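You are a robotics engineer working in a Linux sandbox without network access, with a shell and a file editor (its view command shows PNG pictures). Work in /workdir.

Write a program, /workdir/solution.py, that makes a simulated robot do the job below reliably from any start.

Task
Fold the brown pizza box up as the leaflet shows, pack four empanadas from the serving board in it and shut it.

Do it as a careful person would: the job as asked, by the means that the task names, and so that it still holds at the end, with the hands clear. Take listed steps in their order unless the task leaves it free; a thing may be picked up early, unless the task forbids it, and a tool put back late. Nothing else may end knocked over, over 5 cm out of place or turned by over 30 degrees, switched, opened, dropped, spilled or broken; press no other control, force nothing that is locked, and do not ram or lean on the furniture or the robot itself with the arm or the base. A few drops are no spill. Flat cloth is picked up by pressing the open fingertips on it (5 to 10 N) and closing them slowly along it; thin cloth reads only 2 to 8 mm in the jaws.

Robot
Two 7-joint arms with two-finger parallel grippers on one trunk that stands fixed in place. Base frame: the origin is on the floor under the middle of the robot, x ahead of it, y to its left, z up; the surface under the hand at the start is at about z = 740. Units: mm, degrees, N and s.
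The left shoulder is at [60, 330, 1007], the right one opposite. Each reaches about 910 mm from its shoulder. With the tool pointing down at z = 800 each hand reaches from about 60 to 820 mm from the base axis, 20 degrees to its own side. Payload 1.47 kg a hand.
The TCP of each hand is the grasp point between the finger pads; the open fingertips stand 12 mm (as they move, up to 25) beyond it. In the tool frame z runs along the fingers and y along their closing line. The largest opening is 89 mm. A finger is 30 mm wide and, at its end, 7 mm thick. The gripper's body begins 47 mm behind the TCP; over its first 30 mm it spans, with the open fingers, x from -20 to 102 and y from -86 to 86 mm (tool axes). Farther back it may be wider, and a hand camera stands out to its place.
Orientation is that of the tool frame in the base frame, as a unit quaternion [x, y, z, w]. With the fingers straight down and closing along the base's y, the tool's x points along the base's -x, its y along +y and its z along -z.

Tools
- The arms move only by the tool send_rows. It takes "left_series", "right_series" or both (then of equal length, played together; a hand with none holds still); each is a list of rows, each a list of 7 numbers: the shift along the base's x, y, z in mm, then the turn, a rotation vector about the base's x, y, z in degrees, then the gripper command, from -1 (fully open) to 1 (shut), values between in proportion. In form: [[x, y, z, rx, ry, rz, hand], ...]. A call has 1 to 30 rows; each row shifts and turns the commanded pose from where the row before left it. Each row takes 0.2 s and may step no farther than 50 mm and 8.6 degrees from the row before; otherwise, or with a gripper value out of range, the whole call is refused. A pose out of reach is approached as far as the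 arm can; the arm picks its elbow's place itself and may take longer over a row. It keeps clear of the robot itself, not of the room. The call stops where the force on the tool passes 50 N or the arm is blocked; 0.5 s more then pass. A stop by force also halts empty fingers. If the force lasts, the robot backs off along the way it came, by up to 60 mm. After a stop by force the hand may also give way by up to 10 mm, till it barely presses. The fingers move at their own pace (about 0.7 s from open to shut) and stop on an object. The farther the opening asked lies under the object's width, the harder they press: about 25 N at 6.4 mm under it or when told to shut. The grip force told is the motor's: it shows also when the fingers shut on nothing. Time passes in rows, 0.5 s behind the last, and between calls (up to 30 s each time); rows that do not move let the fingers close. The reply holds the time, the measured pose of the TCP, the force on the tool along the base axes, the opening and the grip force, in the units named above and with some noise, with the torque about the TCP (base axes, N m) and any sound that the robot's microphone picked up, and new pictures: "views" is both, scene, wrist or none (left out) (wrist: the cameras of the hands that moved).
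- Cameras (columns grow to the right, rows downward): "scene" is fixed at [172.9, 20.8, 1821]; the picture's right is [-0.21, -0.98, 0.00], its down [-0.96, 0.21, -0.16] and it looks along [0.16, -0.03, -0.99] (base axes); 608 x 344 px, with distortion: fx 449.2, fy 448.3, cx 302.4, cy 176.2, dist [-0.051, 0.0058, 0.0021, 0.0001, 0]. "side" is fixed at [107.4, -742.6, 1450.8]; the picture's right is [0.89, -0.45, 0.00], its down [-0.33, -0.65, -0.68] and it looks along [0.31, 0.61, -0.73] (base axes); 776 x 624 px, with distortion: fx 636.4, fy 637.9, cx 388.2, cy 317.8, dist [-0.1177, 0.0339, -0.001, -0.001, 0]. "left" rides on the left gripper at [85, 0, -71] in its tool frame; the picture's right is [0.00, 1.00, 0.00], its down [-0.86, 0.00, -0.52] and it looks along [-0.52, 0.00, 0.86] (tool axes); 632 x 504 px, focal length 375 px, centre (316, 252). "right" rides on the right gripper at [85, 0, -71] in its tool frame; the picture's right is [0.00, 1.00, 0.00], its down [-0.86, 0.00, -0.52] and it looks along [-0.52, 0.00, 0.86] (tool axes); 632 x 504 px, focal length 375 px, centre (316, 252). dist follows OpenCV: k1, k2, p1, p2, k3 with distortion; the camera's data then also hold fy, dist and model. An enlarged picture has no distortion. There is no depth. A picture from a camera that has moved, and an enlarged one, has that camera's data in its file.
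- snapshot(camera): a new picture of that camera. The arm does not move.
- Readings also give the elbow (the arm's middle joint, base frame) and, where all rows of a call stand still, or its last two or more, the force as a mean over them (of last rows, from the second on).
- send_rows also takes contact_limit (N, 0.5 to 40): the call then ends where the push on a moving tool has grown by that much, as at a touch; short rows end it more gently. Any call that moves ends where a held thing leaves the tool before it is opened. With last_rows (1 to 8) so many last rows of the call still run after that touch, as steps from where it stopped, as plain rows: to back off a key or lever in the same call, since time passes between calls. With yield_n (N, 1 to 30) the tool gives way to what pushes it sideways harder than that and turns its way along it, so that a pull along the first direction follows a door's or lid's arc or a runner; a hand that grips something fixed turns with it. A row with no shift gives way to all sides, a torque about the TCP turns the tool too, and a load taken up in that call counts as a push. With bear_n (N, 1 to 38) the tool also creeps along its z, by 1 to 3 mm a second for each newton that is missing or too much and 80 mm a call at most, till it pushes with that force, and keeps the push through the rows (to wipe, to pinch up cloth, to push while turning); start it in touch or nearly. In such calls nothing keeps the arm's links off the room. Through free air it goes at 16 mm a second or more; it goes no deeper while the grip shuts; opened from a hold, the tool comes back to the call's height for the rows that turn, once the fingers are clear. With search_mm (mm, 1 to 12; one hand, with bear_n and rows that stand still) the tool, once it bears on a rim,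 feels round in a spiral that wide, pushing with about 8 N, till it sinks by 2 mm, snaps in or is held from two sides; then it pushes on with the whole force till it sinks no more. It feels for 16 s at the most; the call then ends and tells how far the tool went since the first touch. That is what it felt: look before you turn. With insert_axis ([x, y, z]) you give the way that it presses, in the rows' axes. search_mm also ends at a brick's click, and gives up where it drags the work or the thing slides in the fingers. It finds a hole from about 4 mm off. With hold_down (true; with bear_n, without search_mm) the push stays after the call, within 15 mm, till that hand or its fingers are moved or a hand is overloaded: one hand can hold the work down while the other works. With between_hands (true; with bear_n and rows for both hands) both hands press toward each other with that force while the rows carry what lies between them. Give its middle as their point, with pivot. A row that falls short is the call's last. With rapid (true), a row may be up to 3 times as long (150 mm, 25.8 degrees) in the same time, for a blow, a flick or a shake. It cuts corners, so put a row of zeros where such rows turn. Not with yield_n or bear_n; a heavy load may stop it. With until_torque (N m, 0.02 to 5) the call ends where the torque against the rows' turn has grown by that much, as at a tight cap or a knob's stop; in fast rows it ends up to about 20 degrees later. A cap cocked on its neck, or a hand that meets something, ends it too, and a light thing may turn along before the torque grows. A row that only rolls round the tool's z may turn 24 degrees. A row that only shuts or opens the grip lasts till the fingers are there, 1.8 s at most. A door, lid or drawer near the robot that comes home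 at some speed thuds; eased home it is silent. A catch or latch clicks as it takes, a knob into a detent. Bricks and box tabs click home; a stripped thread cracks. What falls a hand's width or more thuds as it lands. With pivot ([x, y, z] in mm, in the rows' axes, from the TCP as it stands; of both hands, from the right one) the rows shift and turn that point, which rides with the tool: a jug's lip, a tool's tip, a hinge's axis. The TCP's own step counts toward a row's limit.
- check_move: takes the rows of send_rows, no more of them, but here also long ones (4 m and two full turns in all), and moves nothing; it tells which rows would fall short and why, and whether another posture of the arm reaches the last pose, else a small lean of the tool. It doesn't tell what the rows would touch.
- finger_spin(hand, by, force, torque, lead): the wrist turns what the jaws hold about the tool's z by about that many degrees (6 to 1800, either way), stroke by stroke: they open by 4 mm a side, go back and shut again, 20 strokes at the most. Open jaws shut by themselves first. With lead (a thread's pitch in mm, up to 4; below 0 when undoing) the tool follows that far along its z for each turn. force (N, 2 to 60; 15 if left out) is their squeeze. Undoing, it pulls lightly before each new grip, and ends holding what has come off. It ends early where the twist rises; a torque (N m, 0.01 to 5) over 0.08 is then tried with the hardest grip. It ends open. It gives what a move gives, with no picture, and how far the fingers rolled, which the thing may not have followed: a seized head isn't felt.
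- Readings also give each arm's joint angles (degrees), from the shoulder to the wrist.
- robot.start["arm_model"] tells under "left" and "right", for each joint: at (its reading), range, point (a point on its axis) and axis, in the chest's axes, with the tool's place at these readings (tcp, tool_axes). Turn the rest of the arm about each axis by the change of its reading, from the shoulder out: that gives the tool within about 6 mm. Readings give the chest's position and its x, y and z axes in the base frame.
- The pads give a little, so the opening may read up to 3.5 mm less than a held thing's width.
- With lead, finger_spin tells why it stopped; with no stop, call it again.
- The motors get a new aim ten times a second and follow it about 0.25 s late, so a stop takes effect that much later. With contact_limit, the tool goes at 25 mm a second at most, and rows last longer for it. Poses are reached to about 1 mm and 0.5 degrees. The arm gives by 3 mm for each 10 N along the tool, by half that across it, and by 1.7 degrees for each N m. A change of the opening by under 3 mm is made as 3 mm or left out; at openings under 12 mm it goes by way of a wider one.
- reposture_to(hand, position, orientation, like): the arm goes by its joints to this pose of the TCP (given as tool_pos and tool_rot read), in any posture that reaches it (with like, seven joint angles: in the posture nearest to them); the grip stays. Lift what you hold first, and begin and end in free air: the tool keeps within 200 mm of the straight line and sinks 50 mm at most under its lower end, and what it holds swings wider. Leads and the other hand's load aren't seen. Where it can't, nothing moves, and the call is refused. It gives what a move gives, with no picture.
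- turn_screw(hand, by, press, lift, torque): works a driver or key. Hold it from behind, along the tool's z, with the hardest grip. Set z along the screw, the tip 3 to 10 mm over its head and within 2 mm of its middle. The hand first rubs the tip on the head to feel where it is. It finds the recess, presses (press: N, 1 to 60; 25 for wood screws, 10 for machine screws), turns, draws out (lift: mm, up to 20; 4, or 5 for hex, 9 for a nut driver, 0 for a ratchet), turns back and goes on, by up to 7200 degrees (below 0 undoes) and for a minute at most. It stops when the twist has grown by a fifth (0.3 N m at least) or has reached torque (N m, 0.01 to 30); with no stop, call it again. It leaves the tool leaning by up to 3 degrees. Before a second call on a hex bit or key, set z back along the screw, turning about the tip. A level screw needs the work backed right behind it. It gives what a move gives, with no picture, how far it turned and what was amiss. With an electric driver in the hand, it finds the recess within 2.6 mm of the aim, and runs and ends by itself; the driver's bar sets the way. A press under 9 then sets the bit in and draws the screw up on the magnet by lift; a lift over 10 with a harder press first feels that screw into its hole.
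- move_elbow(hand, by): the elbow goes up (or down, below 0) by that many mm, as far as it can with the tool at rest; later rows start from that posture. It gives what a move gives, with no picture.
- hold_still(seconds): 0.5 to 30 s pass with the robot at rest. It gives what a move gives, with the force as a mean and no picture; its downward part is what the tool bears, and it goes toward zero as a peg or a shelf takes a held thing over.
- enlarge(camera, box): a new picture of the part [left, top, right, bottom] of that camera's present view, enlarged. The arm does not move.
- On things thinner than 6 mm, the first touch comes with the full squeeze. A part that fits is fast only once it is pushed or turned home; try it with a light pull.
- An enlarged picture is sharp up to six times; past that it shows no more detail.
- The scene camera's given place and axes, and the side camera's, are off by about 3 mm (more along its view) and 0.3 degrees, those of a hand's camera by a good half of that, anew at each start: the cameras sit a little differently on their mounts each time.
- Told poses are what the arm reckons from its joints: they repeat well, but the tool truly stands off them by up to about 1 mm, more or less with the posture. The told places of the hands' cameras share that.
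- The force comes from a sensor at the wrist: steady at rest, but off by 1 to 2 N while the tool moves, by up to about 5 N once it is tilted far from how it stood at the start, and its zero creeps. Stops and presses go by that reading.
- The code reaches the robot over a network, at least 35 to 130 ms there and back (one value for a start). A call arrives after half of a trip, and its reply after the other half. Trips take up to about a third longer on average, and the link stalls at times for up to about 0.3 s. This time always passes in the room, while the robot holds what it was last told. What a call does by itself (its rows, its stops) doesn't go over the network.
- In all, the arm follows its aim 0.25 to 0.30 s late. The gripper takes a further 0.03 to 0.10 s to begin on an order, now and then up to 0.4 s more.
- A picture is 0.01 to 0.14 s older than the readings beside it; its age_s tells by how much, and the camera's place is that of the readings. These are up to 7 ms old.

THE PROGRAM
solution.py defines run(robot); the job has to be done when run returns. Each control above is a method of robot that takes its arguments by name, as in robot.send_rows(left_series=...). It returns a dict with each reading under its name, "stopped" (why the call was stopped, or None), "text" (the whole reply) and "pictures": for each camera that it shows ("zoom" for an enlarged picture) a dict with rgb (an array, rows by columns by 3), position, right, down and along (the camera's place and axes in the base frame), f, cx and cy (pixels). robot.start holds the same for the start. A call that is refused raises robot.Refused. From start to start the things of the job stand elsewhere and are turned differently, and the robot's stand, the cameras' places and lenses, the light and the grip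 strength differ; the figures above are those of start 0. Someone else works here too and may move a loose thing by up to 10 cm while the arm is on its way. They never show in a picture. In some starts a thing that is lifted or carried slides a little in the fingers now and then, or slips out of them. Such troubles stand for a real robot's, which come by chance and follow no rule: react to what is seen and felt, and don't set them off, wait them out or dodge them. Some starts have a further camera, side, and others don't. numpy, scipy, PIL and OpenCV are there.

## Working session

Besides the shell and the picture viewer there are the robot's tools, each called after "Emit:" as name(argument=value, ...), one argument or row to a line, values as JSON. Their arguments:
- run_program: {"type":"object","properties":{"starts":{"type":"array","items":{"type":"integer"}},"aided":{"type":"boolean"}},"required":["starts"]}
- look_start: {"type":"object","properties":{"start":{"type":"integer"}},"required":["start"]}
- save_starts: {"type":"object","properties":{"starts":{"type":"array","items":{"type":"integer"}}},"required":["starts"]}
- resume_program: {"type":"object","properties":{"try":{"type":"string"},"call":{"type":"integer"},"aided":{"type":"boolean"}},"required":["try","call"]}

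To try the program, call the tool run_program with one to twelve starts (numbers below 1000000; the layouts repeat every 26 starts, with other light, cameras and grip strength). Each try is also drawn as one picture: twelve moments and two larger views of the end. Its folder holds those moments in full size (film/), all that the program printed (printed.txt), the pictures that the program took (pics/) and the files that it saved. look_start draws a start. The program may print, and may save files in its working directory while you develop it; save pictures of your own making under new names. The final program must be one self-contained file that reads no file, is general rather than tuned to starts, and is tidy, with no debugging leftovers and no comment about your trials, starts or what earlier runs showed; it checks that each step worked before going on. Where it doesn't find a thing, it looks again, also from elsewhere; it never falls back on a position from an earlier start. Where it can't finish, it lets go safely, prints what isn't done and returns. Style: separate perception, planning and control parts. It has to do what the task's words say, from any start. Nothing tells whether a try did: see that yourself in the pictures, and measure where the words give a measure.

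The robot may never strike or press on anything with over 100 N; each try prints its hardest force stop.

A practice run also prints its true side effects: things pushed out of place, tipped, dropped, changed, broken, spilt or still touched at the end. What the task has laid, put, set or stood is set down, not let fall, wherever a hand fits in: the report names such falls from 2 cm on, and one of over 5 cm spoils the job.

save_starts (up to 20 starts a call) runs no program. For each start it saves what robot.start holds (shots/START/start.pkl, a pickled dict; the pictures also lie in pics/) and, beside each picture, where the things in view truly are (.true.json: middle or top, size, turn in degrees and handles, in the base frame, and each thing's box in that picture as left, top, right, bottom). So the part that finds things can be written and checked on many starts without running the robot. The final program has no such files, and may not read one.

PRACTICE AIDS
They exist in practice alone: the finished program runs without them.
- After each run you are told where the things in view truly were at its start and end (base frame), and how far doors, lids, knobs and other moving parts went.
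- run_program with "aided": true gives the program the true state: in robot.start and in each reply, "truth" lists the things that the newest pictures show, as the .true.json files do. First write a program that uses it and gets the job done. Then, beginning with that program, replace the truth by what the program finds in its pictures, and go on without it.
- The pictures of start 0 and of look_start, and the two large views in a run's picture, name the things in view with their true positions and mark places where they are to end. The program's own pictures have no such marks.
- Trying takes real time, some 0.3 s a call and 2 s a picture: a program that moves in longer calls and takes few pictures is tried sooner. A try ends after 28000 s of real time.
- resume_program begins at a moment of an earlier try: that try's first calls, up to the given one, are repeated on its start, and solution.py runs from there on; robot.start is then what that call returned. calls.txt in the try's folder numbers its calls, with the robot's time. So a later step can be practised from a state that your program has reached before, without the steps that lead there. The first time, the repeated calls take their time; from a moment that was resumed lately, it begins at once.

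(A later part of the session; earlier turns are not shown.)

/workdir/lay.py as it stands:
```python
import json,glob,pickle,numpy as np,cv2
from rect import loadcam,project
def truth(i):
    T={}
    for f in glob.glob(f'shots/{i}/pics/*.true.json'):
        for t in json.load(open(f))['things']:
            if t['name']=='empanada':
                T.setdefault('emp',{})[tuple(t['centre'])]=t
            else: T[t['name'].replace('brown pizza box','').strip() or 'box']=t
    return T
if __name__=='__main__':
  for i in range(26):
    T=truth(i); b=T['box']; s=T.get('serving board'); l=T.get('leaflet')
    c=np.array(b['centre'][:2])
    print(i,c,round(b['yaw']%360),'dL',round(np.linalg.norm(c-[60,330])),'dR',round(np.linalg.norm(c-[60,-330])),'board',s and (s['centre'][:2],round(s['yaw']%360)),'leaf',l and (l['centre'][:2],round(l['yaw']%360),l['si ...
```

```bash
cd /workdir && wc -l src/*.py dry.py && cat src/p0_head.py src/p1_see.py
```

```text
  171 src/p0_head.py
  355 src/p1_see.py
  326 src/p2_plan.py
  127 src/p3_ctrl.py
  550 src/p4_job.py
  100 dry.py
 1629 total
"""Fold a pizza box from its flat blank, pack four empanadas in it and shut it.

The program has four parts: a model of the box, perception (colour classes, a silhouette fit
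of the jointed box, the table's free room, empanadas), planning (arm kinematics, where the box
should lie for each fold) and control (the hands, then the steps of the job).

Box frame: u runs across the box toward the robot, v from the front wall toward the lid and
w up from the table. Lengths are in mm, angles in degrees and forces in N.
"""
import math
import re
from functools import partial
from typing import NamedTuple

import cv2
import numpy as np
from scipy.optimize import least_squares
from scipy.spatial.transform import Rotation

TABLE_Z = 740.0
HANDS = ("left", "right")
U, V, W = np.eye(3)


class Failed(Exception):
    """A step could not be done."""


def cos(angle):
    return math.cos(math.radians(angle))


def sin(angle):
    return math.sin(math.radians(angle))


def wrap(angle):
    return (angle + 180) % 360 - 180


def unit(vector):
    return np.asarray(vector, float) / np.linalg.norm(vector)


def turned(axis, angle):
    """Rotation matrix for a turn about a unit axis."""
    x, y, z = axis
    cross = np.array([[0, -z, y], [z, 0, -x], [-y, x, 0]])
    return np.eye(3) + sin(angle) * cross + (1 - cos(angle)) * cross @ cross


def from_rotvec(vector):
    return Rotation.from_rotvec(np.radians(vector)).as_matrix()


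def to_rotvec(matrix):
    return np.degrees(Rotation.from_matrix(matrix).as_rotvec())


# ----------------------------------------------------------------------------------------------
# The box
# ----------------------------------------------------------------------------------------------

CARD = 3.0
SIDE_U, EAR_V, WALL_V, LID_V, WING_U, FLAP_V = 121.5, 78.2, 81.5, 129.7, 116.6, 282.8
SIDE_HEIGHT, FLAP_LENGTH = 48.5, 40.0
NEAR, FAR = 1, -1
FRONT, BACK = -1, 1


def side_name(side):
    return "near side" if side == NEAR else "far side"


def ear_name(side, end):
    return ("near" if side == NEAR else "far") + (" front ear" if end == FRONT else " back ear")


def wing_name(side):
    return "near wing" if side == NEAR else "far wing"


def blank_panels():
    """Each panel of the flat blank: name -> (parent, point on its crease, way it sticks out, outline)."""
    def mirrored(*half):
        return [*half, *[(-u, v) for u, v in reversed(half)]]

    panels = {
        "base": (None, 0 * U, V, mirrored((123, -WALL_V), (123, WALL_V))),
        "front wall": ("base", -WALL_V * V, -V, mirrored((123.5, -129.5), (123.5, -WALL_V))),
        "wall top": ("front wall", -129.5 * V, -V, mirrored((119.5, -136.6), (119.5, -129.5))),
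        "inner wall": ("wall top", -136.6 * V, -V, mirrored((117, -181.5), (119.5, -136.6))),
        "back wall": ("base", WALL_V * V, V, mirrored((123, WALL_V), (123, LID_V))),
        "lid": ("back wall", LID_V * V, V, mirrored((118.5, LID_V), (118.5, FLAP_V))),
        "flap": ("lid", FLAP_V * V, V, mirrored((113, FLAP_V), (101.5, 323))),
    }
    for s in (NEAR, FAR):
        def across(*points):
            return [(s * u, v) for u, v in points]

        panels[side_name(s)] = ("base", s * SIDE_U * U, s * U,
                                across((SIDE_U, -77), (170, -77), (170, 77), (SIDE_U, 77)))
        for end, tip in ((FRONT, 136.5), (BACK, 132.5)):
            outline = across((125, end * 77), (125, end * tip), (158.5, end * tip),
                             (168.5, end * (tip - 20)), (168.5, end * 77))
            panels[ear_name(s, end)] = (side_name(s), end * EAR_V * V, end * V, outline)
        panels[wing_name(s)] = ("lid", s * WING_U * U, s * U, across(
            (WING_U, 135.5), (128, 138), (140, 150), (150, 164), (157.5, 180), (157.5, 261), (WING_U, 276)))
    return panels


PANELS = blank_panels()


def panel_points(spacing=None):
    """Corners of all panels, or points spaced along their edges: panel index, point, edge direction."""
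    found = []
    for index, (_, _, _, outline) in enumerate(PANELS.values()):
        corners = np.array([(u, v, CARD / 2) for u, v in outline])
        for a, b in zip(corners, np.roll(corners, -1, 0)):
            count = max(1, int(np.linalg.norm(b - a) / spacing)) if spacing else 1
            for share in (np.arange(count) + 0.5) / count if spacing else [0]:
                found.append((index, a + share * (b - a), unit(b - a)))
    return tuple(np.array(column) for column in zip(*found))


CORNER_PANEL, CORNERS, _ = panel_points()
RIM_PANEL, RIM, RIM_WAY = panel_points(5.0)


class Box:
    """Where the box lies (x, y, yaw) and how far each crease is folded, all under their names."""

    def __init__(self, values):
        self.values = {**dict.fromkeys(PANELS, 0.0), **values}
        self.origin = np.array([self["x"], self["y"], TABLE_Z])
        self.axes = turned(W, self["yaw"])

    def __getitem__(self, name):
        return self.values[name]

    def changed(self, values):
        return Box({**self.values, **values})
< truncated lines 207-276 >
...ef project(self, points, mount=None):
        """Pixel (column, row) of base-frame points."""
        position, axes = self.pose(mount)
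        local = (points - position) @ axes
        x, y = np.moveaxis(local[..., :2] / np.maximum(local[..., 2:], 10.0), -1, 0)
        p = self.picture
        if "dist" in p:
            k1, k2, p1, p2, k3 = p["dist"]
            r2 = np.minimum(x * x + y * y, 1.2)
            gain = 1 + r2 * (k1 + r2 * (k2 + r2 * k3))
            x, y = (x * gain + 2 * p1 * x * y + p2 * (r2 + 2 * x * x),
                    y * gain + 2 * p2 * x * y + p1 * (r2 + 2 * y * y))
        return np.stack([p["cx"] + p["f"] * x, p["cy"] + p.get("fy", p["f"]) * y], -1) - 0.5

    def sample(self, layer, pixels):
        """A layer's values at pixels (rows by columns by 2); zero outside the picture."""
        return cv2.remap(np.asarray(layer, np.float32), pixels.astype(np.float32), None, cv2.INTER_LINEAR)

    def silhouette(self, box, scale=1.0):
        """Mask of the box in this picture, and the middle of each panel in it."""
        pixels = self.project(box.faces(CORNER_PANEL, CORNERS))
        mask = np.zeros((round(self.height * scale), round(self.width * scale)), np.uint8)
        fixed = np.round(np.clip((pixels + 0.5) * scale - 0.5, -5000, 5000) * 16).astype(np.int32)
        middles = []
        for index in range(len(PANELS)):
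            own = CORNER_PANEL == index
            cv2.fillConvexPoly(mask, cv2.convexHull(fixed[:, own].reshape(-1, 2)), 1, shift=4)
            middles.append(pixels[:, own].mean((0, 1)))
        return mask, np.array(middles)


class Edges:
    """The box's outline in one view, matched to the nearest steps from card to table within reach."""

    def __init__(self, view, box, reach):
        mask, middles = view.silhouette(box)
        both = view.project(box.faces(RIM_PANEL, RIM))
        way = view.project(box.place(RIM_PANEL, RIM + RIM_WAY)) - both.mean(0)
        normal = way[:, ::-1] * [1, -1] / np.maximum(np.linalg.norm(way, axis=1, keepdims=True), 1e-6)
        normal *= np.sign(((both.mean(0) - middles[RIM_PANEL]) * normal).sum(1))[:, None]
        upper = ((both[1] - both[0]) * normal).sum(1) > 0
        pixel = np.where(upper[:, None], both[1], both[0])

        def along(layer, offsets):
            return view.sample(layer, pixel[:, None] + normal[:, None] * np.array(offsets)[:, None])

        bare = along(mask, [2.5, 4, 6]).max(1) < 0.3
        bare &= (np.abs(pixel - [view.width / 2, view.height / 2]) < [view.width / 2 - 6, view.height / 2 - 6]).all(1)
        offsets = np.arange(-reach - 4, reach + 5)
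        card, table = along(view.card, offsets) > 0.5, along(view.table, offsets) > 0.5
        brown = along(view.brownness, offsets)
        step = np.where(card[:, 1:-7] & table[:, 7:-1] & table[:, 8:], brown[:, 3:-5] - brown[:, 5:-3], 0)
        best = np.argmax(step / (1 + (offsets[4:-4] / reach) ** 2), 1)
        rows = np.arange(len(pixel))
        found = bare & (step[rows, best] > 4)
        profile = brown[rows[:, None], best[:, None] + np.arange(1, 8)]
        inner, outer = profile[:, :2].mean(1), profile[:, -2:].mean(1)
        share = np.clip((profile[:, 1:-1] - outer[:, None]) / np.maximum(inner - outer, 1)[:, None], 0, 1)
        miss = offsets[4:-4][best] + share.sum(1) - 2.5

        plain = (card | table)[:, [reach + 1, reach + 7]].all(1)
        self.view = view
        self.panel, self.normal = RIM_PANEL[found], normal[found]
        self.flat = RIM[found] + np.where(upper[found], CARD / 2, -CARD / 2)[:, None] * W
        self.target = pixel[found] + normal[found] * miss[found, None]
        agrees = found & (np.abs(miss) < 2.0)
        self.agreeing = np.bincount(RIM_PANEL[agrees], minlength=len(PANELS))
        self.against = np.bincount(RIM_PANEL[bare & plain & ~agrees], minlength=len(PANELS))

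    def errors(self, box, mount=None):
        return ((self.view.project(box.place(self.panel, self.flat), mount) - self.target) * self.normal).sum(1)


class Fit:
    """The box fitted to pictures, with how well its outline is borne out by them.

    spread gives the uncertainty of each value that is to be fitted. With calibrate, the hand
    cameras' seats on their mounts are fitted too.
    """

    MOUNT_SPREAD = np.array([1.7, 1.7, 1.7, 0.17, 0.17, 0.17])
    PIXEL_NOISE = 1.2

    def __init__(self, views, guess, spread, calibrate=False):
        names = list(spread)
        cameras = sorted({view.camera for view in views}) if calibrate else []
        prior = np.r_[[guess[name] for name in names], np.zeros(6 * len(cameras))]
        scale = np.r_[[spread[name] for name in names], np.tile(self.MOUNT_SPREAD, len(cameras))]

        def unpack(state):
            values = prior + state * scale
            return (guess.changed(dict(zip(names, values))),
                    dict(zip(cameras, values[len(names):].reshape(-1, 6))))

        def residuals(state):
            box, mounts = unpack(state)
            errors = np.concatenate([e.errors(box, mounts.get(e.view.camera)) for e in edges])
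            return np.r_[errors / np.sqrt(1 + np.abs(errors)) / self.PIXEL_NOISE, state]

        state = np.zeros(len(prior))
        for reach in (14, 8, 4, 3):
            edges = [Edges(view, unpack(state)[0], reach) for view in views]
            result = least_squares(residuals, state, method="lm", xtol=1e-4, ftol=1e-4)
            state = result.x
            self.box, self.mounts = unpack(state)
            for view in views:
                view.mount = self.mounts.get(view.camera, view.mount)
        self.spread = dict(zip(names, scale * np.sqrt(np.diag(np.linalg.inv(result.jac.T @ result.jac)))))
        edges = [Edges(view, self.box, 3) for view in views]
        self.agreeing = dict(zip(PANELS, sum(e.agreeing for e in edges)))
        self.against = dict(zip(PANELS, sum(e.against for e in edges)))

    def support(self, names=PANELS):
        """Share of these panels' visible outline that lies where the fit has it."""
        agreeing, against = (sum(count[name] for name in names) for count in (self.agreeing, self.against))
        return agreeing / (agreeing + against + 1)

    def contradicted(self):
        return self.support() < 0.7 and sum(self.against.values()) > 12

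    def sure(self):
        return self.support() > 0.7 and max(self.spread["x"], self.spread["y"], 3 * self.spread["yaw"]) < 1.0


def overlap(views, box):
    """How much card, less how much bare table, the box would cover in the pictures."""
    return sum(float((view.evidence * view.silhouette(box, 0.25)[0]).sum()) for view in views)


def climb(views, box, steps):
    """Shift and fold the box, by ever smaller steps, to where it covers the card best."""
    best = overlap(views, box)
    for share in (1, 0.5, 0.25, 0.12):
        for _ in range(8):
            before = best
            for name, step in steps.items():
                for sign in (1, -1):
                    trial = box.changed({name: box[name] + sign * share * step})
                    score = overlap(views, trial)
                    if score > best + 2:
                        box, best = trial, score
                        break
            if best == before:
                break
    return box


POSE_STEPS = {"x": 30, "y": 30, "yaw": 10}


def track_box(views, guess, locked, unsure=()):
    """Fit the box starting from where it was. The creases in unsure may be far from their guesses."""
    spread = {"x": 4, "y": 4, "yaw": 1.5}
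    spread.update({name: 3 for name in PANELS if abs(guess[name]) > 3 and name not in locked})
    spread.update(dict.fromkeys(unsure, 8))
    steps = dict.fromkeys(unsure, 30)
    fit = Fit(views, guess, spread)
    fit = Fit(views, climb(views, fit.box, steps), spread) if unsure else fit
    if fit.support() < 0.85:
        wide = Fit(views, climb(views, climb(views, guess, POSE_STEPS), {**POSE_STEPS, **steps}), spread)
        if wide.sure() and wide.support() > fit.support() + 0.05:
            return wide
    return fit


def find_box(views, shape):
    """Fit a box that is folded like shape, wherever on the table it lies."""
    grid = table_grid(10)
    card = sum(view.sample(view.card, view.project(grid)) for view in views) > 0.5
    card = cv2.morphologyEx(card.astype(np.uint8), cv2.MORPH_OPEN, np.ones((5, 5), np.uint8))
    if not card.any():
        return Fit(views, shape, POSE_STEPS)
    middle = grid[largest_patch(card)].mean(0)
    local_middle = shape.to_local(shape.place(RIM_PANEL, RIM).mean(0))
    fits = []
    for yaw in range(0, 360, 30):
        x, y, _ = middle - turned(W, yaw) @ local_middle
        guess = climb(views, shape.changed({"x": x, "y": y, "yaw": yaw}), POSE_STEPS)
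        fits.append(Fit(views, guess, {"x": 10, "y": 10, "yaw": 4}))
    return max(fits, key=lambda fit: sum(fit.agreeing.values()))


GRID_X, GRID_Y = (160, 920), (-760, 640)


def table_grid(cell, z=TABLE_Z, xs=GRID_X, ys=GRID_Y):
    x, y = np.meshgrid(np.arange(*xs, cell), np.arange(*ys, cell), indexing="ij")
    return np.stack([x, y, np.full(x.shape, z)], -1)


def largest_patch(mask):
    count, labels, stats, _ = cv2.connectedComponentsWithStats(mask.astype(np.uint8))
    return labels == 1 + np.argmax(stats[1:, cv2.CC_STAT_AREA]) if count > 1 else mask.astype(bool)


class Room:
    """What stands round the box: the table's edges, the serving board and the sloping leaflet."""

    CELL = 4
    BOARD_HEIGHT, LEAFLET_SLOPE, LEAFLET_HEIGHT = 42, 55, 270

    def __init__(self, views, box):
        grid = table_grid(self.CELL)
        pixels = [view.project(grid) for view in views]

        def seen(layer):
            mask = sum(view.sample(layer(view), p) for view, p in zip(views, pixels)) > 0.5
            return cv2.morphologyEx(mask.astype(np.uint8), cv2.MORPH_OPEN, np.ones((4, 4), np.uint8)) > 0

        def distance(mask):
            return cv2.distanceTransform((~mask).astype(np.uint8), cv2.DIST_L2, 5) * self.CELL

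        table, own = seen(lambda v: v.table), seen(lambda v: v.silhouette(box)[0])
        table &= largest_patch(distance(table | own) <= 2 * self.CELL)
        top = np.zeros(table.shape, np.uint8)
        cv2.fillConvexPoly(top, cv2.convexHull(np.argwhere(table)[:, ::-1].astype(np.int32)), 1)
        top = top > 0
        self.inset = distance(~np.pad(top, 1))[1:-1, 1:-1] - distance(top)
        leaflet = largest_patch(seen(lambda v: v.paper) & top)
        self.foot = self.leaflet_foot(grid[leaflet][:, :2]) if leaflet.sum() * self.CELL ** 2 > 5000 else None
        things = seen(lambda v: v.wood | (v.pastry > 0.5)) & (self.inset > 12) & ~own & (distance(leaflet) > 20)
        self.board = grid[largest_patch(things)].mean(0) if things.any() else None
        self.gap = distance(things) - self.CELL

    @staticmethod
    def leaflet_foot(points):
        """The leaflet's front edge: its direction away from the robot, its offset, and where it ends."""
        def hugging(angle):
            depth = points @ [cos(angle), sin(angle)]
            return (depth < np.percentile(depth, 0.5) + 15).sum()

        angle = max(range(-40, 41), key=hugging)
        back, across = np.array([cos(angle), sin(angle)]), np.array([-sin(angle), cos(angle)])
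        offset = np.percentile(points @ back, 0.5) - 3
        ends = np.percentile(points[points @ back < offset + 120] @ across, [0, 100])
        return back, offset, across, ends

    def read(self, layer, points):
        cells = np.round((points[..., :2] - [GRID_X[0], GRID_Y[0]]) / self.CELL).astype(int)
        inside = np.clip(cells, 0, np.array(layer.shape) - 1)
        return layer[inside[..., 0], inside[..., 1]]

    def leaflet_clearance(self, points):
        if self.foot is None:
            return np.full(points.shape[:-1], 1000.0)
        back, offset, across, ends = self.foot
        height = points[..., 2] - TABLE_Z
        slope = (offset - points[..., :2] @ back) * sin(self.LEAFLET_SLOPE) + height * cos(self.LEAFLET_SLOPE)
        beside = np.abs(points[..., :2] @ across - ends.mean()) - np.ptp(ends) / 2 - 15
        return np.maximum.reduce([slope, beside, height - self.LEAFLET_HEIGHT])

    def clearance(self, points):
        """How far base-frame points are from the board, what lies on it, and the leaflet."""
        low = np.maximum(self.read(self.gap, points), points[..., 2] - TABLE_Z - self.BOARD_HEIGHT)
        return np.minimum(low, self.leaflet_clearance(points))


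EMPANADA = np.array([(0, -24), (35, -22), (48, -19), (53, -10), (48, 3), (38, 13), (22, 20),
                     (0, 24), (-22, 20), (-38, 13), (-48, 3), (-53, -10), (-48, -19), (-35, -22)], float)


class Empanada(NamedTuple):
    """Its middle on the surface that bears it, the direction of its length, and how well it matched."""
    foot: np.ndarray
    yaw: float
    score: float


def empanada_template(yaw, cell):
    """Weights that average an empanada's area and subtract the average of a band round it."""
    half = int(64 / cell)
    fine = np.zeros((4 * (2 * half + 1),) * 2, np.uint8)
    outline = (EMPANADA @ turned(W, yaw)[:2, :2].T / cell + half + 0.5) * 4 - 0.5
    cv2.fillConvexPoly(fine, np.round(outline[:, ::-1] * 16).astype(np.int32), 1, shift=4)
    band = (cv2.distanceTransform(1 - fine, cv2.DIST_L2, 5) < 4 * 8 / cell) & (fine == 0)
    inner, outer = (cv2.resize(m.astype(np.float32), None, fx=0.25, fy=0.25, interpolation=cv2.INTER_AREA)
                    for m in (fine, band))
    return inner / inner.sum() - outer / outer.sum()


def find_empanadas(view, z, cell=3.0, xs=GRID_X, ys=GRID_Y):
    """The empanadas in a picture, best first, taking them to lie on a surface at height z."""
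    grid = table_grid(cell, z + 9, xs, ys)
    pastry = view.sample(view.pastry, view.project(grid))
    yaws = np.arange(0, 360, 6)
    scores = np.array([cv2.filter2D(pastry, -1, empanada_template(yaw, cell), borderType=cv2.BORDER_CONSTANT)
                       for yaw in yaws])
    best = scores.max(0)
    found = []
    while best.max() > 0.42:
        i, j = np.unravel_index(np.argmax(best), best.shape)
        k = np.argmax(scores[:, i, j])
        before, peak, after = scores[[k - 1, k, (k + 1) % len(yaws)], i, j]
        yaw = yaws[k] + 3 * (after - before) / max(2 * peak - before - after, 1e-6)
        found.append(Empanada(grid[i, j] - 9 * W, float(yaw), float(peak)))
        local = (grid - grid[i, j]) @ turned(W, yaw)
        best[np.hypot(local[..., 0] / 85, local[..., 1] / 34) < 1] = 0
    return found


class Eyes:
    """Takes pictures, and keeps what has been learnt about each camera."""

    def __init__(self, robot):
        self.robot = robot
        self.mounts, self.tints = {}, {}

    def look(self, camera):
        picture = self.robot.snapshot(camera=camera)["pictures"][camera]
        view = View(camera, picture, self.mounts.get(camera, np.zeros(6)), self.tints.get(camera, TABLE_TINT))
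        self.tints[camera] = view.tint
        return view
```

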